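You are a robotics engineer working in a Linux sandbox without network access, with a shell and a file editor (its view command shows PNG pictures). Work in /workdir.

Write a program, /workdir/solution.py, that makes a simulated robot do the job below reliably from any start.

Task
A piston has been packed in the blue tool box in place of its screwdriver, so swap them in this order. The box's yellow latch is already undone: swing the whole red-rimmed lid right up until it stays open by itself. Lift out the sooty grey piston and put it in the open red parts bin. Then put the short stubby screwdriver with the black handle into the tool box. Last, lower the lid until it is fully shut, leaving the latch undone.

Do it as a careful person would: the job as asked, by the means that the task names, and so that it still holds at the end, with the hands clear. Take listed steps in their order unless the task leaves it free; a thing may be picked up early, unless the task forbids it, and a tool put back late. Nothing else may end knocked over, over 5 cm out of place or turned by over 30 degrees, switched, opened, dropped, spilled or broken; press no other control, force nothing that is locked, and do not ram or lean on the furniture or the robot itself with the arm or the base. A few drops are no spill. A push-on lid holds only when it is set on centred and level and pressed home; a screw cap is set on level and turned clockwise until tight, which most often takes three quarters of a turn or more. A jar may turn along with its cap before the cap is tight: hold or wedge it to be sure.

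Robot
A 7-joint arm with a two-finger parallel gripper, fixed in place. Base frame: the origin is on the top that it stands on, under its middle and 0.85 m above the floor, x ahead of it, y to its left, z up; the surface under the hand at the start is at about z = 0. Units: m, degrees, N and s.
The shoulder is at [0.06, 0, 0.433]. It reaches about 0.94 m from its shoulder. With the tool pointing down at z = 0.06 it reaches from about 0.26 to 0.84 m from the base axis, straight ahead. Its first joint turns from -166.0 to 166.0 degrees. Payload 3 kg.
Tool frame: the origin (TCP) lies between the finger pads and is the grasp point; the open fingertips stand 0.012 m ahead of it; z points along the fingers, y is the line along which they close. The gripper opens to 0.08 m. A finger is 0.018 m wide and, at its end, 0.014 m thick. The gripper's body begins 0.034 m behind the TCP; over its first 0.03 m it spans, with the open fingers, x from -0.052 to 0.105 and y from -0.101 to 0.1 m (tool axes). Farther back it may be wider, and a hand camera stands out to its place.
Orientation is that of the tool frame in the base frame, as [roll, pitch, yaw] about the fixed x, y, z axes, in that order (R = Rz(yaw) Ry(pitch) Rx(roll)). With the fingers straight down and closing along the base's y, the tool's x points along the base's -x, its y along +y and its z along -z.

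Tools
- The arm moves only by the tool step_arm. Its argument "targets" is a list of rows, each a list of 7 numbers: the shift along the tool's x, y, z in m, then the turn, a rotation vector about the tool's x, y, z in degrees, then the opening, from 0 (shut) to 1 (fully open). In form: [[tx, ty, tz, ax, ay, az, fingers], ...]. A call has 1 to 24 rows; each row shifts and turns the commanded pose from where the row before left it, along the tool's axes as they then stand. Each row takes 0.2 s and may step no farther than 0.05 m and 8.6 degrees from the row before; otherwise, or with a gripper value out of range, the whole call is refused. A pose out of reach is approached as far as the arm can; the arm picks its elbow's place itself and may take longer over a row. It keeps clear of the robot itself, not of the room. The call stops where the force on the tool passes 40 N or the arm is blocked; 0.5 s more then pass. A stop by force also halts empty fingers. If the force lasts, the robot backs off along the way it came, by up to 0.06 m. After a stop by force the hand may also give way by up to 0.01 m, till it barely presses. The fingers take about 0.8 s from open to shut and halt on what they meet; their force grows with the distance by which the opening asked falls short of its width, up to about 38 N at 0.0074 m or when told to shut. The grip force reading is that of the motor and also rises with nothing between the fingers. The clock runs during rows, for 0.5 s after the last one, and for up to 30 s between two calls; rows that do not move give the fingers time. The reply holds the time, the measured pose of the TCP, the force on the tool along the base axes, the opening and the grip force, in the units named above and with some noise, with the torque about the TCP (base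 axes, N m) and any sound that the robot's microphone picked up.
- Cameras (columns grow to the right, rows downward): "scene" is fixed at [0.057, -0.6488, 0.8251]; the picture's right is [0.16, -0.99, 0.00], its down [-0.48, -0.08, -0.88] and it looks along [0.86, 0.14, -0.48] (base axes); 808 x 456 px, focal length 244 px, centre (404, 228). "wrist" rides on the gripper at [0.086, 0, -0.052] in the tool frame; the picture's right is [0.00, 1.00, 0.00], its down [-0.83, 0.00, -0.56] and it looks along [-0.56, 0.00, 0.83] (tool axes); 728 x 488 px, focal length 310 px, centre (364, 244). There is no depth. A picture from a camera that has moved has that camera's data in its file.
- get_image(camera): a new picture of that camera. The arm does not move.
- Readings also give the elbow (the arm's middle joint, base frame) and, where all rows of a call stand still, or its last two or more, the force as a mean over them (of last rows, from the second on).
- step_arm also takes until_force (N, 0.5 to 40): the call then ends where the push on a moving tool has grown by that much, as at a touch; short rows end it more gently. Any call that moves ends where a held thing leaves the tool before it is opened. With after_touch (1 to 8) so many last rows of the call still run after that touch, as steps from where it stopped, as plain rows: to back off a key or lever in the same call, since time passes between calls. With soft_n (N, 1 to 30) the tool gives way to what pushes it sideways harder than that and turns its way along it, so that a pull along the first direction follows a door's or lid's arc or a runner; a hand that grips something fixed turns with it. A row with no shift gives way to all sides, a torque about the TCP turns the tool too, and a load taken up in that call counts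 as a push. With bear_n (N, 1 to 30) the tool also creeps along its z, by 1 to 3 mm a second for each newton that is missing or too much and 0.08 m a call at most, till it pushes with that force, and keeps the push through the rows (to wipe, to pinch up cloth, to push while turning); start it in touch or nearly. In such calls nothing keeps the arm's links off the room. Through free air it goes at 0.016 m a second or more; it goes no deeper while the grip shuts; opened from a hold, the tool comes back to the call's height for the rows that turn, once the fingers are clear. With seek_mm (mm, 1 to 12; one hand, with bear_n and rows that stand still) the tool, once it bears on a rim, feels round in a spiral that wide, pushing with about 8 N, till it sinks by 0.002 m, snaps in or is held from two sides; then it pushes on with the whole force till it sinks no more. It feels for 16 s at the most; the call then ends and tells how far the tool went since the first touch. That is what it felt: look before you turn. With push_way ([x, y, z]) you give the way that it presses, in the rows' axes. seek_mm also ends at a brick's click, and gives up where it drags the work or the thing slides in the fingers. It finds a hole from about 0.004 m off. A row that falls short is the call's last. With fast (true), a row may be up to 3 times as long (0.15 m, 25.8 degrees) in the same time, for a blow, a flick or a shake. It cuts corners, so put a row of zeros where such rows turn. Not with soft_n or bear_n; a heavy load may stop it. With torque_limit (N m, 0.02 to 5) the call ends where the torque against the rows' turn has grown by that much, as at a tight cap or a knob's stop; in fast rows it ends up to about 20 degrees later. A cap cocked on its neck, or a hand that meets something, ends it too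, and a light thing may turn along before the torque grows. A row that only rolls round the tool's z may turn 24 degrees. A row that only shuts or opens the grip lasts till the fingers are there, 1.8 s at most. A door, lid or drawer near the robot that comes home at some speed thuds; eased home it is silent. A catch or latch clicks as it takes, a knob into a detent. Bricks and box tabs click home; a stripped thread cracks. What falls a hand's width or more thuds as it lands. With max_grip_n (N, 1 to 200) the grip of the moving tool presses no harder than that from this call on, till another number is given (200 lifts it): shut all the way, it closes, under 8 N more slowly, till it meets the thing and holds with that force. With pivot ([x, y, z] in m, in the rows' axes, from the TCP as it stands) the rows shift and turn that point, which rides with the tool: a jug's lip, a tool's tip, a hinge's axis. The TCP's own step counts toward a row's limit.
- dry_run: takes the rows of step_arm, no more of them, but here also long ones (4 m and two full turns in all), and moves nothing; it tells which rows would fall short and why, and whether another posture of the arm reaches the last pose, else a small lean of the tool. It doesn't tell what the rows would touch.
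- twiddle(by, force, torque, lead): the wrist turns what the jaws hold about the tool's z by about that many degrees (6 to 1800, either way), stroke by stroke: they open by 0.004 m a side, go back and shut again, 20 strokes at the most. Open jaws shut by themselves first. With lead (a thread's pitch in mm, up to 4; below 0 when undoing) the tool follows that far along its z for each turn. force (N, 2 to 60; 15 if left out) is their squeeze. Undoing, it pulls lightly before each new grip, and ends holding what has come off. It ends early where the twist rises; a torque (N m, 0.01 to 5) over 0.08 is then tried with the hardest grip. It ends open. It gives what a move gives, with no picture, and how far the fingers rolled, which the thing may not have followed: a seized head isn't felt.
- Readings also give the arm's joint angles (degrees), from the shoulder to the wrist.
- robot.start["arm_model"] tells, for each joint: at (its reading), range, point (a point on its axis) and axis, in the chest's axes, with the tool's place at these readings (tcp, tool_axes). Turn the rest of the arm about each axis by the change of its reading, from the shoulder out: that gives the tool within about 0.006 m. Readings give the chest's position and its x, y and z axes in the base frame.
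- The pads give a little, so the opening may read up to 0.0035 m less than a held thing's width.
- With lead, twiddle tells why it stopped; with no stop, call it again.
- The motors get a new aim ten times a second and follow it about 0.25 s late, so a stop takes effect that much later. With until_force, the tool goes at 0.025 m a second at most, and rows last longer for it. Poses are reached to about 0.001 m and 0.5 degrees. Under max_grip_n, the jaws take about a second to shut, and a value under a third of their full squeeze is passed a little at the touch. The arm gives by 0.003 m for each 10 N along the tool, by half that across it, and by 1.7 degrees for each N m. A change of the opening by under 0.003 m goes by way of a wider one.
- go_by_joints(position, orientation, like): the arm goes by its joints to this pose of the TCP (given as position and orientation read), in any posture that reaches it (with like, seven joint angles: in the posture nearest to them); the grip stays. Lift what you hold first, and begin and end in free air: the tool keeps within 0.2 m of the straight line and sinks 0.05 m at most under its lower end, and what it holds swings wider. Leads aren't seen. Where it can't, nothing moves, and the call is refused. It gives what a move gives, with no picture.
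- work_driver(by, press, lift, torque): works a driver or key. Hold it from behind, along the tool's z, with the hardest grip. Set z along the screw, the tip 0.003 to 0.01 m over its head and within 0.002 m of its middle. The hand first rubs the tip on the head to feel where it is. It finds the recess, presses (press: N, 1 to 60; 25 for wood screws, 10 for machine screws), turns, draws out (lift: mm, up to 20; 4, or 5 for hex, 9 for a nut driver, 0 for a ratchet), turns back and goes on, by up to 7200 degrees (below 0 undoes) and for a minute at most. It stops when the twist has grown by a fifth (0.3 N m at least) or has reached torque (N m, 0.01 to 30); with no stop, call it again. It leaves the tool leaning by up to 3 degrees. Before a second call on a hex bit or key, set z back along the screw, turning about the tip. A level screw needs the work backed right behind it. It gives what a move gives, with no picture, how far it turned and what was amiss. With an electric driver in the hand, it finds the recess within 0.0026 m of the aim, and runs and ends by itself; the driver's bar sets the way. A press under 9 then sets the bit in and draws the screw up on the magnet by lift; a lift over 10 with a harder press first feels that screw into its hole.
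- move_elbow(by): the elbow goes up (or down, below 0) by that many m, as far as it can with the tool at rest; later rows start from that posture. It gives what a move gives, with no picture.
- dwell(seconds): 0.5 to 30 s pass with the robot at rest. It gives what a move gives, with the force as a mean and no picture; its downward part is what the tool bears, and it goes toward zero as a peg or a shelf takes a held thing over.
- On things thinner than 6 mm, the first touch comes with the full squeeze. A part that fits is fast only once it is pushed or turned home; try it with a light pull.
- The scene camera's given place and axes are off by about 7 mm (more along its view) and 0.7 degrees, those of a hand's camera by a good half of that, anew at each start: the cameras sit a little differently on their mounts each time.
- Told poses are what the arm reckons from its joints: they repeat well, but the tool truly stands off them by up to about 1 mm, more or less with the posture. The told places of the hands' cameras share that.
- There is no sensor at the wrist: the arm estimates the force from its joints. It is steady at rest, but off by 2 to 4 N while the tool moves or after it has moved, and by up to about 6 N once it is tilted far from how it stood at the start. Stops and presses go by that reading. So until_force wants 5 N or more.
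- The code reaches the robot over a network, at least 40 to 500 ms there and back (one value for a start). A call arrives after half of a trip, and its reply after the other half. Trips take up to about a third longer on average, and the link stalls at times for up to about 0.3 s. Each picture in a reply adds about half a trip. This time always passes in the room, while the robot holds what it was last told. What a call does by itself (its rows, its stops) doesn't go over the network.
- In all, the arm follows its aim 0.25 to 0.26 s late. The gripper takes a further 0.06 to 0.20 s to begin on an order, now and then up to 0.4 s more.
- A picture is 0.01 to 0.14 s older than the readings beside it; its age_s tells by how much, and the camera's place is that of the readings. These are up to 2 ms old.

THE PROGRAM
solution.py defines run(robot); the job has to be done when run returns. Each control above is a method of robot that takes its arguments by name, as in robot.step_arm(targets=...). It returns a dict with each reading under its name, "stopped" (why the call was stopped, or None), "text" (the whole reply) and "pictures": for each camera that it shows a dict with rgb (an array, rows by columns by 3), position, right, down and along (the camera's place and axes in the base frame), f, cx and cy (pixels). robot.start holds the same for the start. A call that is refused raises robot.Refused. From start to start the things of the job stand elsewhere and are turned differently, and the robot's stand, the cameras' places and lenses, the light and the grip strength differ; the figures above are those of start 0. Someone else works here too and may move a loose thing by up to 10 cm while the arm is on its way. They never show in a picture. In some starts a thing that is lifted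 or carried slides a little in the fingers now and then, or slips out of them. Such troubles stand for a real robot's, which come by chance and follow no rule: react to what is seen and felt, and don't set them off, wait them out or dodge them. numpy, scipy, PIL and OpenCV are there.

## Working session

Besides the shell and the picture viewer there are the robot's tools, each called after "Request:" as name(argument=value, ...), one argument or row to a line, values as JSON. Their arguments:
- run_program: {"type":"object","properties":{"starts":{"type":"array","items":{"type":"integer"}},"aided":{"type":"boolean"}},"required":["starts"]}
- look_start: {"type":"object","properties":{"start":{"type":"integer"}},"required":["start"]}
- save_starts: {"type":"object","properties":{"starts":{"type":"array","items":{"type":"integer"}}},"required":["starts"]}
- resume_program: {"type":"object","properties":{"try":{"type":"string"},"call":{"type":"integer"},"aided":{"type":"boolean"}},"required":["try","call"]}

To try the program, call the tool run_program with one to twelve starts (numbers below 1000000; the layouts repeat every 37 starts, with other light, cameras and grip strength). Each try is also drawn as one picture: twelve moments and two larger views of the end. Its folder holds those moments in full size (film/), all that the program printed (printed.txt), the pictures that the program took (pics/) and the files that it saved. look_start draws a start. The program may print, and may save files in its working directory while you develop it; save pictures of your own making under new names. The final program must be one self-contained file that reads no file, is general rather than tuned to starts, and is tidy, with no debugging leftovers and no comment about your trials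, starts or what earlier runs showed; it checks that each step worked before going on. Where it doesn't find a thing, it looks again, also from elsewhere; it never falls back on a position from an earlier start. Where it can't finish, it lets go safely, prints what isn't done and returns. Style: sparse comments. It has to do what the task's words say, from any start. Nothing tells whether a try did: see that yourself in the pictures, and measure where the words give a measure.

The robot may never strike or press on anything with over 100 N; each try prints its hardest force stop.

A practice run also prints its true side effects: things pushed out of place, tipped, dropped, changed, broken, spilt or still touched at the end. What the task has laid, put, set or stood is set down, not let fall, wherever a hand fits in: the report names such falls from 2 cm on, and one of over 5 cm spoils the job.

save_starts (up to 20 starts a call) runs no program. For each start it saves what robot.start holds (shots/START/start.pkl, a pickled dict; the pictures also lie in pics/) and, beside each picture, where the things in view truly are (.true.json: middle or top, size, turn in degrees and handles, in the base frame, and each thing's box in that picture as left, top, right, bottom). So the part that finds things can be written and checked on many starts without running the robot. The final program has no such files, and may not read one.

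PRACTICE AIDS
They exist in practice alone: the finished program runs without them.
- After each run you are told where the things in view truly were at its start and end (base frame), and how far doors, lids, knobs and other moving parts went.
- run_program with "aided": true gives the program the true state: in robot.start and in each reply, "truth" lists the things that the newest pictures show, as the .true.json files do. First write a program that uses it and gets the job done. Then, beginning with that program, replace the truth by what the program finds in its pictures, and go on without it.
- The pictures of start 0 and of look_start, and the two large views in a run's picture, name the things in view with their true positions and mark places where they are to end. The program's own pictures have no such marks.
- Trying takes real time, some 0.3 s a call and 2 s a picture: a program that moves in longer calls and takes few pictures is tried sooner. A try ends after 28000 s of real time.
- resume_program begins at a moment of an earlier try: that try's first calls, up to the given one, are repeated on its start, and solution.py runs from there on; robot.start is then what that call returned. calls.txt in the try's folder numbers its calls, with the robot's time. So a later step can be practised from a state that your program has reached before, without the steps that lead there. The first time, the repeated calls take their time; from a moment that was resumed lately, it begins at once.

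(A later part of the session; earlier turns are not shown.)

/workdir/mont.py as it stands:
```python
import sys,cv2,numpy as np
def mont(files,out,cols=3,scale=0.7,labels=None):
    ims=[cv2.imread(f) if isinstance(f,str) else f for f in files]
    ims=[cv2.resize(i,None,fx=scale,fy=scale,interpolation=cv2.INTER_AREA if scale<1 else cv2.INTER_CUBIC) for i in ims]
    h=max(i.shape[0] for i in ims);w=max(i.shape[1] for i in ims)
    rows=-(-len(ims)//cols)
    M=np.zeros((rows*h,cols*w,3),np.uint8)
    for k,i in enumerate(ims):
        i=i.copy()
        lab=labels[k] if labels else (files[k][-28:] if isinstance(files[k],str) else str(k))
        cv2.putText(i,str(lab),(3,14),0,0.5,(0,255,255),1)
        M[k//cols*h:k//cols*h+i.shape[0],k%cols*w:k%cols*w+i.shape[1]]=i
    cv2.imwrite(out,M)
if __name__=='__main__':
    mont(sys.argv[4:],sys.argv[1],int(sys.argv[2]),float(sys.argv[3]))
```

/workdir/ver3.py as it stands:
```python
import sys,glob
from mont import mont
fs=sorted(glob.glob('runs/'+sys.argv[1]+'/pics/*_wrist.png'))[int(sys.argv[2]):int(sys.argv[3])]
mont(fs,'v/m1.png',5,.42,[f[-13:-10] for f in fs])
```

```bash
cd /workdir && cat src/f_job.py
```

```text
# ---------------------------------------------------------------- the job

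LATCH_GRIP = pose((-0.021, -0.1, 0.101), hand_axes(90, 48 * X))
BOX_LOOKOUT = pose((0, -0.02, 0.3), hand_axes(90, -16 * X))
TOUR = [(0.32, 0, 0), (0.28, 0.2, 0), (0.1, 0.22, 0), (-0.12, 0.18, 0), (-0.18, -0.05, 0), (0.1, -0.1, 0)]
TOUCH = 8
PISTON_GRIP = 0.009


class Job:
    def __init__(self, robot):
        self.robot, self.arm = robot, Arm(robot)
        self.mount = np.eye(4)
        self.box = self.bin = self.bench = self.clutter = None
        self.lid = 0.0
        self.places, self.last_seen = {}, {}
        self.missing = self.unconfirmed = None
        self.tried = []
        self.held = self.hold = self.held_width = None

    # -- what is known

    def room(self, lid=None):
        parts_bin = pose(9 * X) if self.bin is None else self.bin
        shunned = [T for _, T in self.tried]
        return Room(self.box, self.lid if lid is None else lid, parts_bin, self.clutter, self.places, shunned)

    def load(self):
        return apply(self.hold, self.held.points) if self.held else None

    def lid_hull(self):
        return apply(lid_frame(self.box, self.lid), corners(*LID_SLAB))

    def home(self, thing):
        return (self.bin, BIN_HOLLOW) if thing is PISTON else (self.box, BOX_HOLLOW)

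    def is_home(self, thing, T):
        return inset(*self.home(thing), apply(T, thing.middle)) > 0.005

    # -- moving

    def go(self, poses, **options):
        """Follows the poses and checks the hold; False if the arm stopped early."""
        done = self.arm.follow(poses, **options)
        if self.held and not done:
            self.arm.read(self.robot.dwell(seconds=1.0))
        if self.held and self.arm.width < 0.5 * self.held_width:
            self.last_seen[self.held], self.held = at(self.arm.pose) * [1, 1, 0], None
            raise Setback("a thing slipped out of the fingers")
        return done

    def must_go(self, poses, **options):
        if not self.go(poses, **options):
            raise Setback("the arm was stopped")

    def retrace(self, poses):
        """Goes back through the poses that were passed before a stop."""
        passed = np.argmin([norm(at(miss)) + 0.002 * norm(rotvec(miss[:3, :3])) for miss in inv(self.arm.aim) @ poses])
        self.go(poses[:passed][::-1], step=0.02)

    def needs_swivel(self, T):
        return self.clutter and self.room().cost(T[None], 0, self.arm.width)[1, 0] > 0

    def travel(self, goal, swivel=0.0):
        way = self.arm.sweep(goal, 0.017 if self.held else 0.025)
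        if self.held:
            way = plan_carry(self.room(), way, (self.arm.swivel(), swivel), self.arm.width, self.load())
        elif self.clutter:
            way = plan_way(self.room(), way, (self.arm.swivel(), swivel), self.arm.width)
        # The elbow is swung low down, because rising or sinking past the shoulder's height may reverse it.
        for stop in (shifted(way[0], min(0, max(0.18, self.arm.aim[2, 3]) - way[0, 2, 3]) * Z), way[0]):
            if norm(at(stop) - at(self.arm.aim)) > 0.001:
                self.must_go([stop], step=0.02)
            if len(way) > 3 and not self.needs_swivel(stop):
                self.arm.set_elbow(0.0)
        leg = 6 if self.held else len(way)
        for first in range(1, len(way), leg):
            if first > 1:
                self.arm.set_elbow(0.0)
            if not self.go(way[first:first + leg], step=0.026 if self.held else 0.04):
                self.retrace(way)
                raise Setback("the arm was stopped")
            LOG('  drift', self.arm.swivel()) if self.held else 0
        if self.needs_swivel(goal):
            self.arm.set_elbow(swivel)
        if norm(at(way[-1]) - at(goal)) > 0.001:
            self.must_go([goal], step=0.02)
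        self.arm.set_elbow(swivel)

    def lower(self, goal):
        """Goes down to the goal by feel; returns by how much it stopped short."""
        swivel, free = self.arm.swivel(), True
        # The elbow changes sides where the upper arm passes the vertical.
        if self.arm.joints[1] < 5:
            free = self.go([hover(goal, 0.065)], step=0.01, until_force=TOUCH)
            if free:
                self.arm.set_elbow(swivel)
        if free and self.go([hover(goal, 0)], step=0.01, until_force=TOUCH):
            self.go([goal], step=0.002, until_force=TOUCH)
        LOG('lowered', *(at(self.arm.pose) - at(goal)), *self.arm.force, swivel, self.arm.swivel())
        return norm(at(self.arm.pose) - at(goal))

    def come_away(self, low):
        self.must_go([hover(low, 0), hover(low, 0.025)], step=0.007)

    # -- looking

    def look(self):
        reply = self.robot.get_image(camera="wrist")
        view = View(reply["pictures"]["wrist"], self.arm.pose, self.arm.width, self.mount, self.load())
        SAVE(self, view, reply)
        if self.clutter:
            self.clutter.carve(view, self.bench.bare(view))
        return view

    def look_from(self, T):
        if not self.held:
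            self.arm.fingers = 1.0
        self.travel(T)
        return self.look()

    def look_at(self, point, aside=0):
        return self.look_from(plan_lookout(self.room(), self.arm.aim, point, aside))

    def views_round_box(self, near):
        """Finds the box near that place and sets the camera's mount by pictures of the bench around it."""
        for _ in range(2):
            if not 0.3 < norm(near) < 0.7:
                return None
            view = self.look_from(flat(0, 0, heading(near)) @ pose((norm(near), 0, 0.32), hand_axes(0, 22 * Y)))
            box = find_shut_box(view, 0.44)
            if box is None:
                return None
            near, aimed = at(box), near
            if norm(near - aimed) < 0.1:
                break
        ahead = flat(0, 0, heading(near))
        views = [view] + [self.look_from(T) for T in (ahead @ pose((0.68, 0.08, LOOKOUT_HEIGHT), hand_axes(0, 12 * Y)),
                                                      ahead @ pose((0.75, -0.02, LOOKOUT_HEIGHT), hand_axes(90, -12 * X)),
                                                      box @ BOX_LOOKOUT)]
        self.mount = find_mount(views, near)
        for view in views:
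            view.remount(self.mount)
        self.box = find_shut_box(views[-1])
        return None if self.box is None else views

    def survey(self):
        guess = at(find_shut_box(View(self.robot.start["pictures"]["scene"]), -1))
        for near in [guess, 0.88 * guess, *(turn(bearing * Z) @ X / 2 for bearing in (0, -20, -40, 20, -60, 40))]:
            try:
                views = self.views_round_box(near)
            except Setback:
                continue
            if views:
                break
        else:
            raise Failed("the tool box was not found")
        blockers = [self.lid_hull(), apply(self.box, BOX_HULL)]
        self.bench, self.clutter = Bench(views, self.box, blockers), Clutter(at(self.box))
        for view in views:
            self.clutter.carve(view, self.bench.bare(view))
        guess = find_bin(views, at(self.box), blockers)
        self.see_bin(apply(self.box, TOUR[1]) if guess is None else at(guess))
        hints = self.sightings(DRIVER, views, at(self.box), 0.58)
        self.last_seen = {PISTON: at(self.box), DRIVER: at(hints[0][0]) if hints else apply(self.box, TOUR[0])}

    def see_bin(self, near):
        blockers = [self.lid_hull(), apply(self.box, BOX_HULL)]
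        for point in [near, *apply(self.box, TOUR)]:
            views = [self.look_at(point)]
            guess = find_bin(views, point, blockers, self.bin)
            if guess is not None:
                aside = at(guess) + 0.1 * unit(at(self.box) - at(guess)) * (norm(at(guess) - point) < 0.06)
                found = find_bin(views + [self.look_at(aside)], point, blockers, guess)
                if found is not None:
                    self.bin = found
                    return
        raise Failed("the parts bin was not found")

    def see_box(self):
        """Finds the box afresh, and whether its lid is open or shut."""
        for aside in ((0, 0, 0), (0, 0, 0), (0.08, -0.03, 0), (-0.08, -0.03, 0), (0, -0.08, 0), (0, 0, 0)):
            view = self.look_from(self.box @ shifted(BOX_LOOKOUT, aside))
            opened = find_open_box([view], at(self.box))
            found = find_shut_box(view) if opened is None else opened
            if found is not None:
                moved = norm(at(found) - at(self.box))
                self.box, self.lid = found, LID_OPEN * (opened is not None)
                LOG('box', *at(found), heading(found[:3, 0]), self.lid)
                if moved < 0.02:
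                    return
        raise Failed("the tool box was not seen with its lid right open or shut")

    def sightings(self, thing, views, near, half):
        """Where these views may show the thing, with scores, the best first."""
        room, other = self.room(), DRIVER if thing is PISTON else PISTON
        greys = [greyness_in_bin(view, self.bin, self.bench.greyness(view)) for view in views]

        def allowed(points):
            free = (norm(points - SHOULDER) < 1.05) & (apply(inv(self.box), points)[..., 1] < 0.38)
            return free & (other not in self.places or norm(points - at(self.places[other])) > 0.03)

        def find(what, middle, reach, where):
            return find_grey(what, views, greys, middle, reach, room.floor, [self.lid_hull()], where)

        def other_at(T):
            return max([0] + [score for _, score in find(other, at(T), 0.1, lambda points: norm(points - at(T)) < 0.03)])

        def is_other(T, score):
            was = self.places.get(other)
            if was is None or norm(at(T) - at(was)) > 0.25 or room.wall_between(at(T), at(was)):
                return False
            return other_at(T) > max(other_at(was), other.sure_score + max(0, score - thing.sure_score + 0.03))

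        found = [(T, score + self.odds(thing, T)) for T, score in find(thing, near, half, allowed)
                 if score > 0.55 and not is_other(T, score)]
        return sorted(found, key=lambda sighting: -sighting[1])

    def odds(self, thing, T):
        """What the place adds to a score: a poorer match will do where nothing else that is grey can lie."""
        inside = self.room().inset(at(T)) > 0
        was_empty = inside or self.clutter.height(at(T)) == 0
        if (thing is self.missing and was_empty) or (thing is PISTON and self.is_home(thing, T)):
            return 0.2
        if thing is DRIVER or inside:
            return 0.0
        return 0.06 if was_empty else -0.12

    def note(self, thing, T):
        self.places[thing], self.last_seen[thing] = T, at(T)
        self.tried = [(place, hand) for place, hand in self.tried if norm(place - at(T)) < 0.02]

    def locate(self, thing):
        """Looks round for the thing; a slanting glimpse counts only if another view agrees."""
        for aside in ((0, 0, 0), (0.04, -0.04, 0)):
            glimpses = [-Z]
            for point in [self.last_seen[thing], at(self.box), at(self.bin), *apply(self.box, TOUR)]:
                earlier = np.array(glimpses)
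                for T, score in self.sightings(thing, [self.look_at(point, aside)], point, 0.3)[:3]:
                    glimpses.append(at(T))
                    trusted = norm((at(T) - point)[:2]) < 0.05 or norm(at(T) - earlier).min() < 0.006
                    if score < thing.sure_score or not trusted:
                        if norm(at(T) - glimpses[:-1]).min() < 0.03:
                            continue
                        T, score = (self.sightings(thing, [self.look_at(at(T), aside)], at(T), 0.1) + [(T, 0)])[0]
                    if score >= thing.sure_score:
                        return self.note(thing, T)
            self.missing = thing
        raise Failed(f"the {thing.name} was not found")

    # -- the lid

    def set_lid(self, angle):
        for knocked in (0, 0, 30, 55, 0, 0, 0):
            try:
                self.see_box()
                if self.lid == angle:
                    return
                self.swing_lid(knocked if self.lid else 0)
            except Setback:
                self.back_off()
        raise Failed("the lid would not stay where it was put")

    def swing_lid(self, knocked):
        """Swings the lid by the latch, which is first turned back by as much as it may have been knocked."""
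        angles = np.linspace(LID_OPEN, 0.5, 48) if self.lid else np.linspace(0, LID_OPEN - 2, 25)
        arc = [lid_frame(self.box, self.lid) @ hinged(LATCH_HINGE, by) @ LATCH_GRIP for by in range(knocked, 0, -5)]
        arc += [lid_frame(self.box, angle) @ LATCH_GRIP for angle in angles]
        self.travel(arc[0] @ pose(-0.05 * Z))
        if self.go(arc[:1], step=0.01, until_force=TOUCH):
            self.arm.grip(0, max_grip_n=12)
            if self.has_latch() and not self.go(arc[1:]) and self.has_latch():
                self.retrace(arc)
            self.arm.grip(FULL_OPENING)
        self.must_go([self.arm.aim @ pose(-0.05 * Z)], step=0.015)

    def has_latch(self):
        return abs(self.arm.width - LATCH_WIDTH) < 0.006

    # -- picking up and setting down

    def choose_grip(self, thing, lid=None, high=False):
        place, room = self.places[thing], self.room(lid)
        if thing is DRIVER:
            handle, shaft = (-0.01, 0, 0.02), (0.041, 0.046, 0.066)
            ways = [(handle, 0.06, 0), (handle, FULL_OPENING, 3), (shaft, 0.024, 4)]
        else:
            span = (0, 0.028 if high else PISTON_GRIP, 0.028) if stands(place) else (-0.012, 0, 0.012)
            ways = [(span, 0.064, 0), (span, FULL_OPENING, 1)]
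        plans = []
        for span, opening, extra in ways:
            if not any(plan and plan.price < extra + 1 for plan in plans):
                plan = plan_grip(room, thing, place, span, opening)
                plans.append(plan._replace(price=plan.price + extra))
        return min(plans, key=Plan.rank)

    def approach(self, thing, plan, spot, leeway=1.0):
        """Brings the open fingers to that spot of the thing, unless a last look shows that it lies otherwise than planned."""
        self.arm.fingers = 1.0
        self.travel(hover(plan.pose), plan.swivel)
        planned = self.places.pop(thing)
        place, score = max(self.sightings(thing, [self.look()], at(planned), 0.1) + [(planned, 0)],
                           key=lambda sighting: sighting[1] + 0.05 * (stands(sighting[0]) == stands(planned)))
        if score < thing.sure_score - 0.11 or norm(at(place) - at(planned)) > 0.015:
            # A thing that was found again where this look missed it is merely hidden from here.
            place, before, self.unconfirmed = planned, self.unconfirmed, at(planned)
            if before is None or norm(before - at(planned)) > 0.006:
                return False
        self.note(thing, place)
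        shift, turned = apply(place, spot) - apply(planned, spot), np.degrees(norm(place[:3, 0] - planned[:3, 0]))
        LOG('pick', thing.name, *shift, turned, *at(place), heading(place[:3, 0]))
        if norm(shift) > 0.004 * leeway or stands(place) != stands(planned) or (thing is DRIVER and turned > 9 * leeway):
            return False
        self.tried.append((at(place), plan.pose))
        self.arm.grip(plan.opening, max_grip_n=200)
        if self.lower(shifted(plan.pose, shift)) > 0.005 * leeway:
            raise Setback("the hand met something on its way down")
        return True

    def pick(self, thing, plan):
        if not self.approach(thing, plan, at(inv(self.places[thing]) @ plan.pose) * X * (thing is DRIVER)):
            return
        place = self.places[thing]
        self.arm.grip(0)
        del self.places[thing]
        hold = settled(inv(self.arm.pose) @ place, thing)
        LOG('gripped', self.arm.width, *at(hold), *hold[:3, 0], *self.arm.force)
        if self.arm.width < (0.001 if on_shaft(norm(at(hold))) else 0.02):
            raise Setback("the fingers closed on nothing")
        self.held, self.hold, self.held_width, self.tried = thing, hold, self.arm.width, []
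        self.clutter.heights[norm(self.clutter.grid - apply(place, thing.middle)) < 0.05] = 0
        self.come_away(self.arm.aim)

    def set_down(self, plan):
        """Lowers the held thing and lets go, provided that it would not fall far."""
        floor = self.room().floor(at(plan.pose))
        # A thing that has slid in the fingers touches down early, so a stop alone is no reason to go back.
        if self.lower(plan.pose) > 0.003 and fall(self.held, self.arm.pose @ self.hold, floor) > 0.036:
            raise Setback("the hand met something on its way down")
        gap = apply(self.arm.pose, self.load())[:, 2].min() - floor
        if gap > 0.003 and not self.arm.reply["stopped"]:
            self.go([shifted(self.arm.aim, -min(gap, 0.009) * Z)], step=0.001, until_force=TOUCH)
            LOG('FEEL', gap, self.arm.pose[2, 3] - plan.pose[2, 3])
        thing, self.held = self.held, None
        self.last_seen[thing] = at(self.arm.pose @ self.hold)
        self.release(plan.opening, floor)

    def release(self, opening, floor):
        """Opens, lets the floor strip off what clings to a pad, and feels whether it came along all the same."""
        for wider in (0, 0.004, 0.008, 0.016):
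            low = self.arm.aim
            deeper = shifted(low, -np.clip(fingertips(low[None], opening)[..., 2].min() - floor - 0.005, 0, 0.009) * Z)
            self.arm.grip(opening + wider)
            self.go([deeper], step=0.001, until_force=TOUCH)
            self.come_away(low)
            self.arm.grip(0)
            if self.arm.width < 0.5 * self.held_width:
                return
            LOG('CLINGS')
            self.lower(deeper)
        raise Failed("a thing clings to the fingers")

    def plan_home(self, thing, hold, width):
        T, hollow = self.home(thing)
        yaw, room = heading(T[:3, 0]), self.room(LID_OPEN if thing is DRIVER else None)
        if thing is PISTON:
            inside = apply(T, [(x, y, 0.05) for x in (-0.035, 0, 0.035) for y in (-0.06, -0.035, -0.01)])
            over = apply(T, [(0, y, 0.095) for y in (-0.07, 0.07)])
            ways = [seeds(room, inside, [yaw]), seeds(room, inside, [yaw + 180]), seeds(room, over, yaw + np.arange(0, 360, 30))]
        else:
            ways = [seeds(room, apply(T, [(0, y, 0.025) for y in (-0.022, -0.01, 0.01)]), [yaw + 85, yaw + 95])]

        def wish(places):
            room_left = inset(T, hollow, apply(places, thing.points[::3])).min(1)
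            return ramp(room_left, 0.015, 0) ** 2, excess(room_left, 0.004, 1) / 0.004

        return cheapest((plan_release(room, thing, hold, width + 0.016, starts, wish) for starts in ways), 1.0)

    def put_home(self, plan):
        """Puts the held thing into the bin or box, unless a last look shows that this has moved."""
        self.travel(hover(plan.pose), plan.swivel)
        view, into_bin, (planned, _) = self.look(), self.held is PISTON, self.home(self.held)
        mask = unblocked(view, [self.lid_hull()] * into_bin)
        found, score = fit_edges([view], [mask], bin_edges if into_bin else open_box_edges, planned, 0.004, 2)
        LOG('put', score, *at(inv(planned) @ found), heading((inv(planned) @ found)[:3, 0]))
        if score < 0.42:
            return self.see_bin(at(self.bin)) if into_bin else self.see_box()
        self.set_down(plan._replace(pose=found @ inv(planned) @ plan.pose))

    def put_aside(self):
        """Lays the screwdriver on bare bench, where it can be gripped as the box needs it."""
        room, lid_open = self.room(), self.room(LID_OPEN)
        bare = self.clutter.depth(self.clutter.heights == 0)
        here = at(self.arm.pose) * [1, 1, 0]

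        def wish(places):
            free = lookup(bare, self.clutter.pixels(apply(places, [-0.01 * X, 0.05 * X]))).min(1)
            grips = pose(at(places) * [1, 1, 0] + 0.018 * Z, hand_axes(heading(places[:, :3, 0])))
            price, fault = lid_open.cost(shifted(grips, 0.006 * Z), 0, FULL_OPENING, margin=0.02)
            price += norm(at(places) - here) / 0.1 + 3 * ramp(free, 0.08, 0.03) ** 2
            price += 3 * ramp(Posture(grips).ease, 3, 0) + 4 * ramp(apply(inv(self.box), at(places))[:, 1], 0.12, 0.3)
            return price, fault + excess(free, 0.03, 1) / 0.01

        spots = self.clutter.grid[::3, ::3][bare[::3, ::3] > 0.03]
        spots = spots[np.argsort(norm(spots - here) + 3 * excess(norm(spots - SHOULDER), 0, 0.85))[:24]]
        starts = [flat(x, y, yaw, 0.017) @ inv(self.hold) for x, y, _ in spots for yaw in range(0, 360, 20)]
        plan = starts and plan_release(room, DRIVER, self.hold, self.arm.width + 0.016, np.array(starts), wish)
        if not plan:
            raise Failed("there is no room to lay the screwdriver down")
        LOG("ASIDE")
        self.travel(hover(plan.pose, 0.025), plan.swivel)
        self.set_down(plan)

    def deliver(self, regrip):
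        thing = self.held
        plan = self.plan_home(thing, self.hold, max(self.arm.width, np.ptp(self.load()[:, 1])))
        fits = self.lid and plan and plan.price < 2 and norm(at(self.hold)) < 0.008
        if thing is DRIVER and (regrip or not fits):
            self.put_aside()
        elif plan:
            self.put_home(plan)
        else:
            raise Failed("the parts bin is out of reach")

    def feel_along(self, shift, step, force):
        """Moves the empty hand by the shift until it meets something, off the floor and no farther than there is room."""
        room, start = self.room(), self.arm.aim
        height = apply(start, hand_blocks(FULL_OPENING).corners)[:, 2].min() - room.floor(at(start))
        way = shifted(start, np.outer(np.linspace(0, 1, 24), shift))
        way = raised(way, start[2, 3] - max(0, height - 0.002))
        fault = room.cost(way, self.arm.swivel(), FULL_OPENING)[1]
        self.go(way[np.maximum.accumulate(fault) < fault[0] + 0.7][-1:], step=step, until_force=force)

    def rake(self, thing, limit):
        """Draws an ill-placed thing along with a fingertip; False if that has too high a price."""
        place, room = self.places[thing], self.room()
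        for shift in easier_shifts(room.without_things(), thing, place):
            plan = plan_rake(room, thing, place, shift)
            if plan and plan.price < limit:
                break
        else:
            return False
        if self.approach(thing, plan, np.zeros(3), leeway=2.5):
            LOG('RAKE', plan.price, *shift[:2])
            del self.places[thing]
            self.feel_along(0.007 * unit(shift) - 0.02 * Z, 0.002, TOUCH)
            self.feel_along(0.001 * unit(shift) - 0.002 * Z, 0.001, TOUCH)
            self.feel_along(shift + 0.012 * unit(shift), 0.004, 2 * TOUCH)
            self.must_go([shifted(self.arm.aim, 0.04 * Z - 0.003 * unit(shift))], step=0.005)
            self.take_stock()
        return True

    def fetch(self, thing):
        if len(self.tried) > 8:
            raise Failed(f"the {thing.name} cannot be gripped where it lies")
        high = False
        if thing is PISTON:
            plan = self.plan_home(thing, pose(PISTON_GRIP * Z, turn(90 * Y)), thing.width)
            high = not plan or plan.price > 3
        lid = LID_OPEN if thing is DRIVER else self.lid
        plan = self.choose_grip(thing, lid, high)
        if (not plan or plan.price > 10) and self.rake(thing, 2 * (plan.price - 8) if plan else 32):
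            return
        if not plan and lid and inset(self.box, BOX_HOLLOW, at(self.places[thing])) < 0:
            with_lid_shut = self.choose_grip(thing, 0, high)
            if with_lid_shut or plan.fault > min(1, with_lid_shut.fault + 0.5):
                plan, lid = with_lid_shut, 0
        if lid != self.lid:
            self.set_lid(lid)
        # As a last resort the hand may graze something, since it goes down by feel.
        if plan.fault <= 1:
            self.pick(thing, plan)
        else:
            self.tried.append((at(self.places.pop(thing)), plan.pose))

    def persist(self, thing, step):
        """Repeats the step, which returns True once nothing is left to do, through slips and stops."""
        upset = False
        for _ in range(60):
            try:
                if upset:
                    self.take_stock()
                if self.held:
                    self.deliver(regrip=upset)
                elif thing not in self.places:
                    self.locate(thing)
                elif step():
                    return
                upset = False
            except Setback as setback:
                LOG('SETBACK', str(setback))
                upset = True
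                self.places.pop(thing, None)
                self.back_off()
        raise Failed(f"the {thing.name} could not be brought to its place")

    def back_off(self):
        if not self.held:
            self.arm.grip(self.arm.width + 0.004)
        if self.arm.aim[2, 3] < LOOKOUT_HEIGHT - 0.02:
            self.arm.follow([hover(self.arm.aim, rise) for rise in (0, max(0, 0.15 - self.arm.aim[2, 3]))], step=0.01)
        if self.arm.joints[5] < -20:
            self.arm.right_wrist(self.box @ shifted(BOX_LOOKOUT, -0.23 * Y))

    def take_stock(self):
        """Finds the box and the bin again after the arm may have pushed them."""
        if inset(self.bin, BIN_HOLLOW, at(self.arm.pose)) > -0.12:
            self.see_bin(at(self.bin))
        if self.held:
            self.see_box()
        else:
            self.set_lid(self.lid)

    # -- the steps

    def make_room(self):
        """Moves the screwdriver first if the open lid would keep the hand from it."""
        def step():
            plan = self.choose_grip(DRIVER, LID_OPEN)
            if plan and plan.price < 4:
                return True
            now = self.choose_grip(DRIVER)
            if not now or (plan and plan.price < now.price + 3):
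                return True
            self.pick(DRIVER, now)

        self.persist(DRIVER, step)

    def open_box(self):
        self.survey()
        self.make_room()
        self.set_lid(LID_OPEN)

    def bring(self, thing):
        def step():
            if self.is_home(thing, self.places[thing]):
                return True
            self.fetch(thing)

        self.persist(thing, step)

    def let_go(self):
        if self.held:
            self.arm.move(shifted(self.arm.aim, -self.arm.aim[2, 3] * Z), step=0.005, until_force=TOUCH)
        self.arm.grip(self.arm.width + 0.016)
        self.arm.move(shifted(self.arm.aim, max(0, LOOKOUT_HEIGHT - self.arm.aim[2, 3]) * Z), step=0.015)


def run(robot):
    job = Job(robot)
    steps = [("open the lid", job.open_box),
             ("put the piston into the parts bin", lambda: job.bring(PISTON)),
             ("put the screwdriver into the tool box", lambda: job.bring(DRIVER)),
             ("shut the lid", lambda: job.set_lid(0))]
    for number, (_, step) in enumerate(steps):
        try:
            step()
        except (Failed, Setback, robot.Refused) as trouble:
            job.let_go()
            print(f"Stopped because {trouble}. Not done: " + "; ".join(name for name, _ in steps[number:]) + ".")
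            return
```

```bash
cd /workdir && cat src/d_find.py; ls runs/082_start331 runs/082_start331/pics; cat runs/082_start331/printed.txt
```

```text
# ---------------------------------------------------------------- finding things

def ramp(value, low, high):
    return np.clip((value - low) / (high - low), 0, 1).astype(np.float32)


def redness(view):
    r, g, b = cv2.split(view.logs)
    return ramp(r - g - np.maximum(g - b, 0), 0.12, 0.3)


def blueness(view):
    r, g, b = cv2.split(view.logs)
    return ramp(b - np.maximum(r, g), 0.08, 0.25)


def warmth(view, against=2):
    """Red against blue (or green), which shadows hardly change."""
    red, other = blur(view.rgb[..., 0], 1), blur(view.rgb[..., against], 1)
    return 2 * (red - other) / (red + other + 4)


def within(x, y, x0, x1, y0, y1):
    return (x > x0) & (x < x1) & (y > y0) & (y < y1)


def contrast(inner, outer):
    outer = outer & ~inner
    return inner / inner.sum() - outer / outer.sum()


def unblocked(view, blockers):
    clear = view.clear.copy()
    for points in blockers:
        clear[cv2.dilate(view.outline(points), disc(2)) > 0] = 0
    return clear


def without_holes(view, colour, width):
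    """Fills the holes in a colour's map that are smaller than a square of that width on the bench."""
    _, labels, stats, _ = cv2.connectedComponentsWithStats(np.uint8(colour < 0.7), connectivity=4)
    return np.maximum(colour, (stats[:, cv2.CC_STAT_AREA] < (width * view.focal / view.eye[2]) ** 2)[labels])


def from_above(views, masks, feature, grid):
    """The mean of a feature over the views that show each place of the grid, and how many do."""
    total = sum(v.sample(feature(v) * m, grid) for v, m in zip(views, masks))
    count = sum(v.sample(m, grid) for v, m in zip(views, masks))
    return total / np.maximum(count, 0.5), count


def scan(grid, layers, half, yaws, count=1, allowed=1.0, merge=sum):
    """The best places and turns of a template, given as (map, kernel function) layers."""
    cell = grid[0, 1, 0] - grid[0, 0, 0]
    patch = level_grid((0, 0), round(half / cell) * cell, cell, 0.0)
    fits = []
    for yaw in yaws:
        x, y, _ = np.moveaxis(patch @ turn(yaw * Z), 2, 0)
        fits.append(merge([cv2.filter2D(image, -1, kernel(x, y).astype(np.float32), borderType=cv2.BORDER_REPLICATE)
                           for image, kernel in layers]))
    best, which, found = np.max(fits, 0) * allowed, np.argmax(fits, 0), []
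    for _ in range(count):
        spot = np.unravel_index(best.argmax(), best.shape)
        found.append((flat(*grid[spot][:2], yaws[which[spot]]), best[spot]))
        best[norm(grid - grid[spot]) < 0.04] = -np.inf
    return found


def polyline(*points):
    return list(zip(points, points[1:]))


def rectangle(x0, x1, y0, y1, z):
    return polyline((x0, y0, z), (x1, y0, z), (x1, y1, z), (x0, y1, z), (x0, y0, z))


def silhouette(view, T, points):
    order = cv2.convexHull(view.project(apply(T, points)).astype(np.float32), returnPoints=False)[:, 0]
    return polyline(*points[order], points[order[0]])


class Outline:
    """Scores poses by how much of a thing's edges the pictures show there."""

    def __init__(self, views, masks, edges, T, gap):
        self.parts, self.gap = [], gap
        for view, mask in zip(views, masks):
            ends = np.array(edges(view, T), float)
            way = ends[:, 1] - ends[:, 0]
            run = np.cumsum(norm(way))
            marks = (np.arange(90) + 0.5) / 90 * run[-1]
            index = np.searchsorted(run, marks)
            along = unit(way)[index]
            points = ends[index, 1] - along * (run[index] - marks)[:, None]
            seen = view.sample(mask, apply(T, points)) > 0.99
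            if seen.mean() > 0.25:
                self.parts.append((view, points[seen], along[seen]))
        self.shown = sum(len(part[1]) for part in self.parts) / 90

    def score(self, poses):
        total = np.zeros(len(poses))
        for view, points, along in self.parts:
            pixels = view.project(apply(poses, points))
            across = unit(view.project(apply(poses, points + 1e-3 * along)) - pixels)[..., ::-1] * [1, -1] * self.gap
            step = lookup(view.logs, pixels + across) - lookup(view.logs, pixels - across)
            shade = step.mean(-1)
            total += np.tanh(1.5 * np.abs(shade) + 5 * norm(step - shade[..., None])).sum(1)
        return total / 90 / max(self.shown, 0.7)


def nudge(T, score, reach, twist):
    """The best of the poses slid and turned a little on the level."""
    steps = np.array(list(itertools.product(np.linspace(-1, 1, 7), repeat=3)))
    poses = pose(at(T) + steps * [1, 1, 0] * reach, turn(steps * Z * twist) @ T[:3, :3])
    scores = score(poses) - 1e-6 * norm(steps)
    return poses[scores.argmax()], scores.max()


def fit_edges(views, masks, edges, T, reach=0.008, twist=4.0):
    for scale, gap in ((1, 3.0), (0.5, 2.0), (0.2, 1.5), (0.08, 1.5)):
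        T, score = nudge(T, Outline(views, masks, edges, T, gap).score, reach * scale, twist * scale)
    return T, score


def shut_box_edges(view, T):
    shell = np.vstack([corners((-0.121, -0.066, 0.089), (0.121, 0.073, 0.097)),
                       corners((-0.114, -0.06, 0.1), (0.114, 0.065, 0.122))])
    return (silhouette(view, T, shell) + rectangle(-0.071, -0.011, -0.041, 0.009, 0.124) * 2
            + polyline((-0.046, -0.068, 0.106), (-0.046, -0.116, 0.1), (0.004, -0.116, 0.1), (0.004, -0.068, 0.106)) * 2)


def open_box_edges(view, T):
    hinge_edge = polyline((-0.118, 0.0745, 0.089), (0.118, 0.0745, 0.089))
    return silhouette(view, T, BOX_HULL) + hinge_edge


def bin_edges(view, T):
    (w, n, h), low, post, back = BIN_SIZE, BIN_FRONT, 0.062, 0.115
    edges = polyline((-post, -n, low), (-post, -n, h), (-w, -n, h), (-w, back, h), (w, back, h), (w, -n, h),
                     (post, -n, h), (post, -n, low), (-post, -n, low))
    feet = silhouette(view, T, corners((-w + 0.002, -n + 0.002, 0), (w - 0.002, n - 0.002, h)))
    return edges + [(a, b) for a, b in feet if min(a[2], b[2]) < h]


def find_shut_box(view, sure_score=0.58):
    """The box by the yellow label and latch on its pale reddish lid."""
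    def label(x, y):
        return contrast(within(x, y, -0.071, -0.011, -0.041, 0.009), within(x, y, -0.11, 0.11, -0.06, 0.06))

    def latch(x, y):
        return contrast(within(x, y, -0.046, 0.004, -0.125, -0.075), within(x, y, -0.11, 0.07, -0.15, -0.06))

    def lid(x, y):
        return contrast(within(x, y, -0.12, 0.12, -0.066, 0.07), within(x, y, -0.15, 0.15, -0.1, 0.1))

    def together(matches):
        return np.sqrt(np.maximum(matches, 0)).mean(0) ** 2

    grid = level_grid((0.3, 0), 0.8, 0.007, 0.118)
    r, g, b = cv2.split(view.logs - np.median(view.logs, (0, 1)))
    yellow = view.sample(ramp(2 * g - r - b, -0.1, 0.2) * ramp(r - g, 0.15, 0) * ramp(g, 0.1, 0.5) * view.clear, grid)
    pink = view.sample(ramp(r - g, -0.2, -0.08) * ramp(r, -0.3, 0.6) * view.clear, grid)
    shown = cv2.blur(view.sample(view.clear, grid), (21, 21)) > 0.7
    guesses = scan(grid, [(yellow, label), (yellow, latch), (pink, lid)], 0.19, np.arange(0, 360, 7.5), 5, shown, together)
    fits = [(*fit_edges([view], [view.clear], shut_box_edges, T @ flat(0, 0, yaw), 0.012, 6), match)
            for T, match in guesses for yaw in (0, 180)]
    T, score, _ = max(fits, key=lambda fit: fit[1] + 0.3 * fit[2])
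    LOG('shut', _, score, *at(T)[:2])
    return T if score > sure_score else None


def find_open_box(views, near):
    def tub(x, y):
        return contrast(within(x, y, -0.12, 0.12, -0.063, 0.071), within(x, y, -0.14, 0.14, -0.083, 0.091))

    def lid(x, y):
        return 0.3 * contrast(within(x, y, -0.11, 0.11, 0.08, 0.12), within(x, y, -0.11, 0.11, -0.11, -0.07))

    masks = [view.clear for view in views]
    grid = level_grid(near, 0.32, 0.005, BOX_RIM)
    layers = [(from_above(views, masks, blueness, grid)[0], tub), (from_above(views, masks, redness, grid)[0], lid)]
    (T, match), = scan(grid, layers, 0.18, np.arange(0, 360, 5))
    T, score = fit_edges(views, masks, open_box_edges, T)
    LOG('open', match, score)
    return T if match > 0.6 and score > 0.55 else None


def find_bin(views, near, blockers, before=None):
    def footprint(x, y):
        w, n, _ = BIN_SIZE
        return contrast(within(x, y, -w, w, -n, n), within(x, y, -w - 0.02, w + 0.02, -n - 0.02, n + 0.02))

    masks = [unblocked(view, blockers) for view in views]
    grid = level_grid(near, 0.55, 0.005, 0.0)
    red, other = 0, 0
    for view, mask in zip(views, masks):
        colour = without_holes(view, cv2.morphologyEx(redness(view), cv2.MORPH_CLOSE, disc(6)), 0.07)
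        for z in (0.005, 0.06, 0.12):
            red = red + view.sample(colour * mask, grid + z * Z)
            other = other + view.sample((1 - colour) * mask, grid + z * Z)
    layers = [(red / (red + 3 * other + 0.5), footprint)]
    (along, match), = scan(grid, layers, 0.17, np.arange(0, 180, 4))
    (across, _), = scan(grid, layers, 0.17, heading(along[:3, 0]) + np.arange(70, 111, 4))
    starts = [T @ flat(0, slide, yaw) for T in (along, across) for yaw in (0, 180) for slide in (-0.024, 0, 0.024)]
    fits = [fit_edges(views, masks, bin_edges, T, 0.012, 6) for T in starts + [before] if T is not None]
    T, score = max(fits, key=lambda fit: fit[1])
    LOG('bin', match, score, *at(T)[:2], heading(T[:3, 0]))
    return T if match > 0.25 and score > 0.62 else None


class Bench:
    """The bench's colour, taken from round the box, against which grey things show."""

    def __init__(self, views, box, blockers):
        grid = level_grid((0, 0), 0.22, 0.005, 0.0)
        ring = apply(box, grid[np.abs(grid[..., 1]) < 0.11])
        self.tone = [np.median(np.concatenate([
            v.sample(warmth(v, against), ring)[v.sample(unblocked(v, blockers), ring) > 0.99] for v in views]))
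            for against in (2, 1)]

    def bare(self, view):
        return (np.abs(warmth(view) - self.tone[0]) < 0.11) & (np.abs(warmth(view, 1) - self.tone[1]) < 0.08)

    def greyness(self, view):
        cooler = self.tone[0] - warmth(view)
        purple = warmth(view, 1) - warmth(view) / 2
        return ramp(cooler, 0.02, 0.18) * ramp(cooler, 0.65, 0.42) * ramp(purple, 0.28, 0.14)


def greyness_in_bin(view, parts_bin, elsewhere):
    """The bin tints what lies in it, so there grey only means less red than the bin."""
    (w, n), h = BIN_HOLLOW[1], BIN_SIZE[2]
    mouth, front = (view.outline(apply(parts_bin, corners((-w, -n, h), end))) for end in ((w, 0.098, h), (w, -n, BIN_FRONT)))
    inside = cv2.erode(mouth * (1 - front) * view.clear, disc(3)) > 0
    if not inside.any():
        return elsewhere
    red, light = warmth(view, 1), blur(view.rgb[..., 0], 1)
    light = light / max(np.percentile(light[inside], 80), 1)
    # The bin itself is paler where it gleams and redder in the shade.
    grey = ramp(np.percentile(red[inside], 20) - red - 0.25 * ramp(light, 0.7, 1.0), 0.05, 0.25)
    shade = inside & (light < 0.5)
    if shade.any():
        grey = np.maximum(grey, shade * ramp(light, 0.14, 0.22) * ramp(np.median(red[shade]) - red, 0.12, 0.3))
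    return np.where(inside, grey, elsewhere)


class Silhouette:
    """Scores poses by how well a thing's silhouette goes with the grey in the pictures."""

    def __init__(self, views, masks, greys, parts, T):
        self.parts = []
        grid = level_grid(at(T), 0.09, 0.0015, T[2, 3])
        for view, mask, grey in zip(views, masks, greys):
            drawn = np.max([view.outline(apply(T, part)) for part in parts], 0).astype(np.float32)
            inside = view.sample(blur(drawn, 1), grid)
            seen = view.sample(mask, grid) > 0.99
            share = (inside * seen).sum() / max(inside.sum(), 300)
            if share > 0.5:
                used = (cv2.dilate(inside, disc(7)) > 0.5) & seen
                self.parts.append((view, grey, apply(inv(T), grid[used][::3]), inside[used][::3], share))

    def score(self, poses):
        total, weight = np.zeros(len(poses)), 0.0
        for view, grey, points, inside, share in self.parts:
            values = view.sample(grey, apply(poses, points))
            match = values @ (inside - inside.mean()) / len(inside) / inside.std() / np.hypot(values.std(1), 0.08)
            total, weight = total + share**3 * match, weight + share**3
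        return total / max(weight, 0.5)


def fit_grey(thing, views, masks, greys, T):
    for scale, gap in ((1, 3.0), (0.5, 2.5), (0.25, 2.0), (0.1, 1.5)):
        area, outline = Silhouette(views, masks, greys, thing.parts, T), Outline(views, masks, thing.edges, T, gap)
        T, score = nudge(T, lambda poses: 0.6 * area.score(poses) + 0.4 * outline.score(poses), 0.009 * scale, 18 * scale)
    return T, score


def find_grey(thing, views, greys, near, half, floor, blockers, allowed):
    """Likely poses of the piston or screwdriver with their scores, the best first."""
    masks = [unblocked(view, blockers) for view in views]
    if thing is PISTON:
        # It is brown inside, which shows when it stands on its crown.
        greys = [without_holes(view, grey, 0.04) for view, grey in zip(views, greys)]
    found = []
    for rest, yaws in thing.rests:
        def footprint(x, y):
            inner, outer = (thing.covers(rest, x, y, margin) for margin in (0.0, 0.016))
            outer &= ~thing.covers(rest, x, y, 0.006)
            return inner / inner.sum() - 1.5 * outer / outer.sum()

        grid = level_grid(near, half, 0.0025, rest[2, 3])
        image, count = from_above(views, masks, dict(zip(views, greys)).get, grid)
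        image = np.where(count > 0.5, image, 0.15).astype(np.float32)
        for guess, match in scan(grid, [(image, footprint)], thing.radius + 0.016, yaws, 4, allowed(grid)):
            if match > 0.2:
                starts = [guess] if stands(rest) else [guess, guess @ flat(0.004, 0, 180 if thing is DRIVER else 90)]
                fits = [fit_grey(thing, views, masks, greys, shifted(T @ rest, floor(at(T)) * Z)) for T in starts]
                T, score = max(fits, key=lambda fit: fit[1])
                found.append((T, (0.8 * score + 0.2 * match) * allowed(at(T))))
    LOG('  grey', thing.name, *[v for T, s in sorted(found, key=lambda f: -f[1])[:3] for v in (*at(T), heading(T[:3, 0]), '%.2f |' % s)])
    return sorted(found, key=lambda f: -f[1])


runs/082_start331:
calls.txt
film
film.png
pics
printed.txt
solution.py

runs/082_start331/pics:
000_scene.json
000_scene.png
000_wrist.json
000_wrist.png
004_wrist.json
004_wrist.png
006_wrist.json
006_wrist.png
010_wrist.json
010_wrist.png
012_wrist.json
012_wrist.png
016_wrist.json
016_wrist.png
018_wrist.json
018_wrist.png
021_wrist.json
021_wrist.png
024_wrist.json
024_wrist.png
035_wrist.json
035_wrist.png
038_wrist.json
038_wrist.png
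046_wrist.json
046_wrist.png
056_wrist.json
056_wrist.png
058_wrist.json
058_wrist.png
061_wrist.json
061_wrist.png
071_wrist.json
071_wrist.png
093_wrist.json
093_wrist.png
104_wrist.json
104_wrist.png
110_wrist.json
110_wrist.png
126_wrist.json
126_wrist.png
128_wrist.json
128_wrist.png
130_wrist.json
130_wrist.png
134_wrist.json
134_wrist.png
139_wrist.json
139_wrist.png
158_wrist.json
158_wrist.png
162_wrist.json
162_wrist.png
164_wrist.json
164_wrist.png
167_wrist.json
167_wrist.png
169_wrist.json
169_wrist.png
171_wrist.json
171_wrist.png
174_wrist.json
174_wrist.png
176_wrist.json
176_wrist.png
178_wrist.json
178_wrist.png
180_wrist.json
180_wrist.png
182_wrist.json
182_wrist.png
184_wrist.json
184_wrist.png
187_wrist.json
187_wrist.png
189_wrist.json
189_wrist.png
191_wrist.json
191_wrist.png
194_wrist.json
194_wrist.png
196_wrist.json
196_wrist.png
198_wrist.json
198_wrist.png
201_wrist.json
201_wrist.png
203_wrist.json
203_wrist.png
205_wrist.json
205_wrist.png
207_wrist.json
207_wrist.png
210_wrist.json
210_wrist.png
Stopped because the screwdriver was not found. Not done: put the screwdriver into the tool box; shut the lid.
```

```bash
cd /workdir && python ver3.py 082_start331 5 30; cat runs/082_start331/calls.txt | cut -c1-150 | sed -n 55,162p | awk '{print $1,$2,$3,$4,$5}' | tr '\n' ';' | cut -c1-5000
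```

```text
55 150.4 s step_arm ;56 150.6 s get_image ;57 152.2 s step_arm ;58 157.6 s step_arm ;59 160.0 s step_arm ;60 161.9 s step_arm ;61 163.9 s step_arm ;62 171.9 s step_arm ;63 173.0 s step_arm ;64 174.6 s go_by_joints ;65 176.0 s go_by_joints ;66 177.0 s step_arm ;67 178.3 s step_arm ;68 180.1 s step_arm ;69 182.0 s step_arm ;70 183.4 s go_by_joints ;71 185.8 s step_arm ;72 186.8 s go_by_joints ;73 188.7 s step_arm ;74 189.7 s go_by_joints ;75 189.8 s get_image ;76 195.3 s step_arm ;77 197.9 s step_arm ;78 199.5 s step_arm ;79 202.0 s step_arm ;80 204.2 s step_arm ;81 205.8 s step_arm ;82 207.1 s step_arm ;83 209.5 s step_arm ;84 209.7 s get_image ;85 234.4 s step_arm ;86 235.8 s go_by_joints ;87 237.1 s go_by_joints ;88 238.4 s go_by_joints ;89 238.5 s get_image ;90 240.4 s step_arm ;91 245.8 s step_arm ;92 248.5 s step_arm ;93 250.4 s step_arm ;94 252.9 s step_arm ;95 254.5 s dwell ;96 255.9 s step_arm ;97 258.7 s step_arm ;98 260.3 s go_by_joints ;99 261.6 s go_by_joints ;100 263.0 s go_by_joints ;101 265.9 s step_arm ;102 267.0 s go_by_joints ;103 267.1 s get_image ;104 269.2 s step_arm ;105 269.3 s get_image ;106 273.7 s step_arm ;107 273.9 s get_image ;108 277.0 s step_arm ;109 278.1 s go_by_joints ;110 278.2 s get_image ;111 297.6 s step_arm ;112 298.9 s go_by_joints ;113 300.2 s go_by_joints ;114 300.5 s get_image ;115 302.4 s step_arm ;116 307.9 s step_arm ;117 310.3 s step_arm ;118 311.7 s step_arm ;119 313.7 s step_arm ;120 330.4 s step_arm ;121 331.8 s go_by_joints ;122 333.1 s go_by_joints ;123 334.5 s go_by_joints ;124 336.3 s step_arm ;125 337.4 s go_by_joints ;126 338.7 s step_arm ;127 340.4 s dwell ;128 341.6 s step_arm ;129 343.8 s step_arm ;130 346.9 s step_arm ;131 347.0 s get_image ;132 350.1 s step_arm ;133 351.6 s go_by_joints ;134 351.7 s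 get_image ;135 355.4 s step_arm ;136 355.5 s get_image ;137 359.8 s step_arm ;138 360.8 s go_by_joints ;139 360.9 s get_image ;140 364.8 s step_arm ;141 364.9 s get_image ;142 368.2 s step_arm ;143 368.4 s get_image ;144 371.3 s step_arm ;145 371.4 s get_image ;146 374.9 s step_arm ;147 375.1 s get_image ;148 378.4 s step_arm ;149 378.5 s get_image ;150 381.5 s step_arm ;151 381.6 s get_image ;152 385.5 s step_arm ;153 385.6 s get_image ;154 390.3 s step_arm ;155 390.4 s get_image ;156 393.1 s step_arm ;157 393.2 s get_image ;158 396.4 s step_arm ;159 396.6 s get_image ;160 400.4 s step_arm ;161 400.5 s get_image ;162 404.4 s step_arm ;
```

View /workdir/v/m1.png

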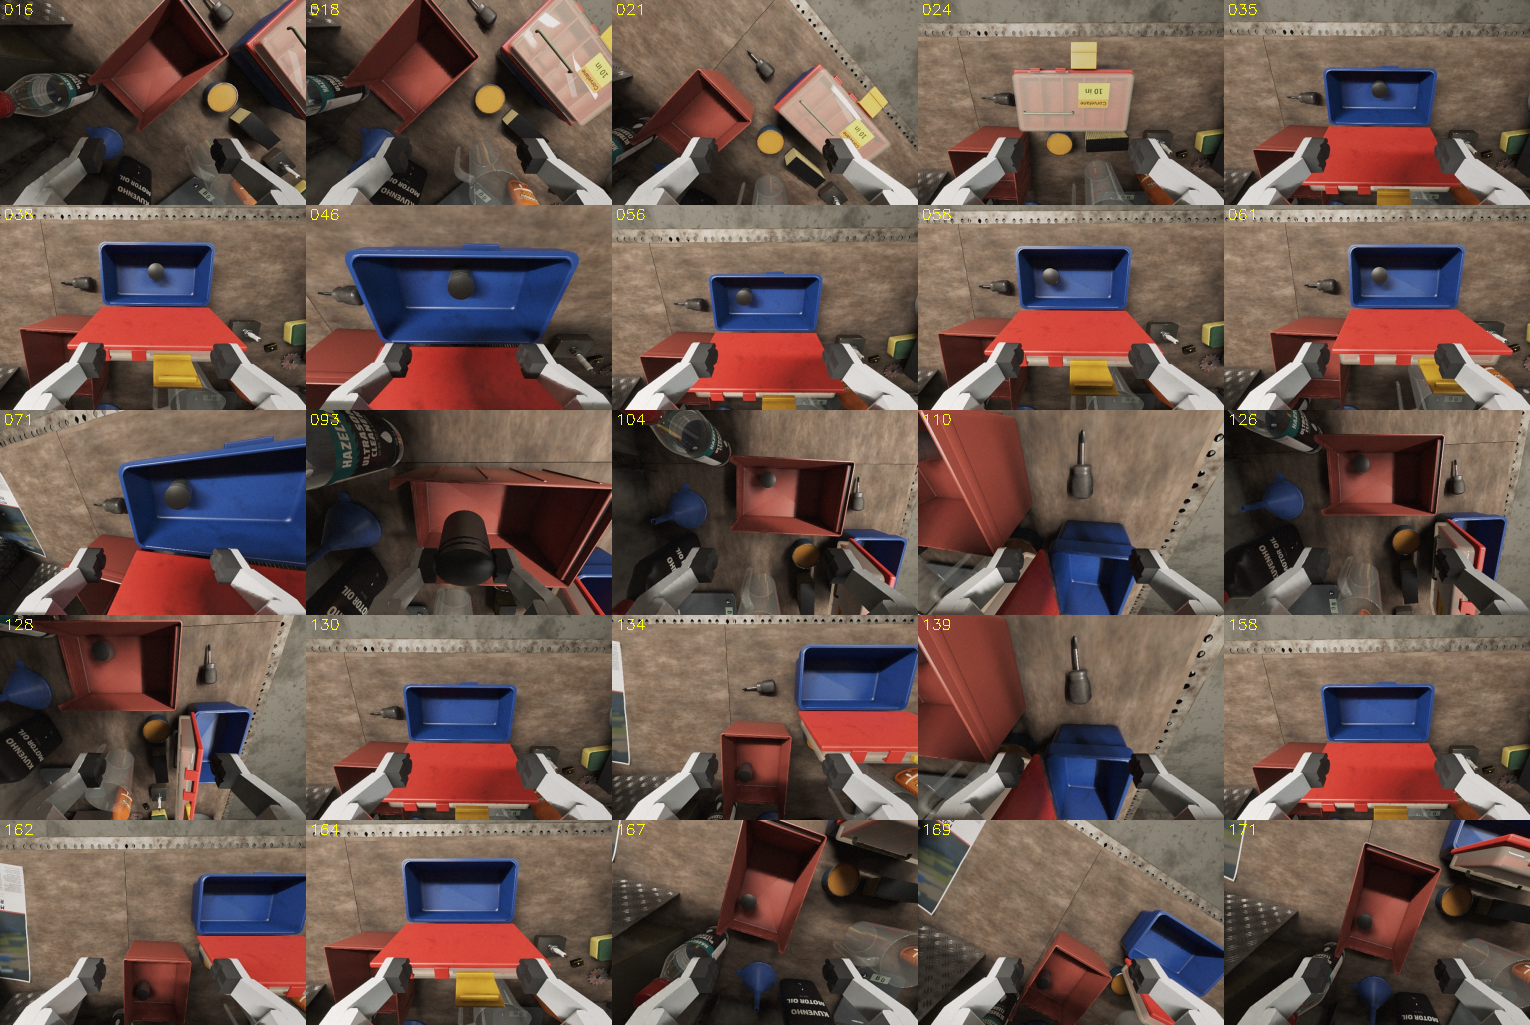

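```bash
cd /workdir && python ver3.py 082_start331 25 50; head -3 runs/082_start331/calls.txt; grep -n dwell runs/082_start331/calls.txt; wc -l runs/082_start331/calls.txt; cp solution.py /tmp/keep.py
```

```text
1 4.6 s step_arm
2 6.0 s go_by_joints
3 6.1 s get_image
95:95 254.5 s dwell
127:127 340.4 s dwell
181 runs/082_start331/calls.txt
```

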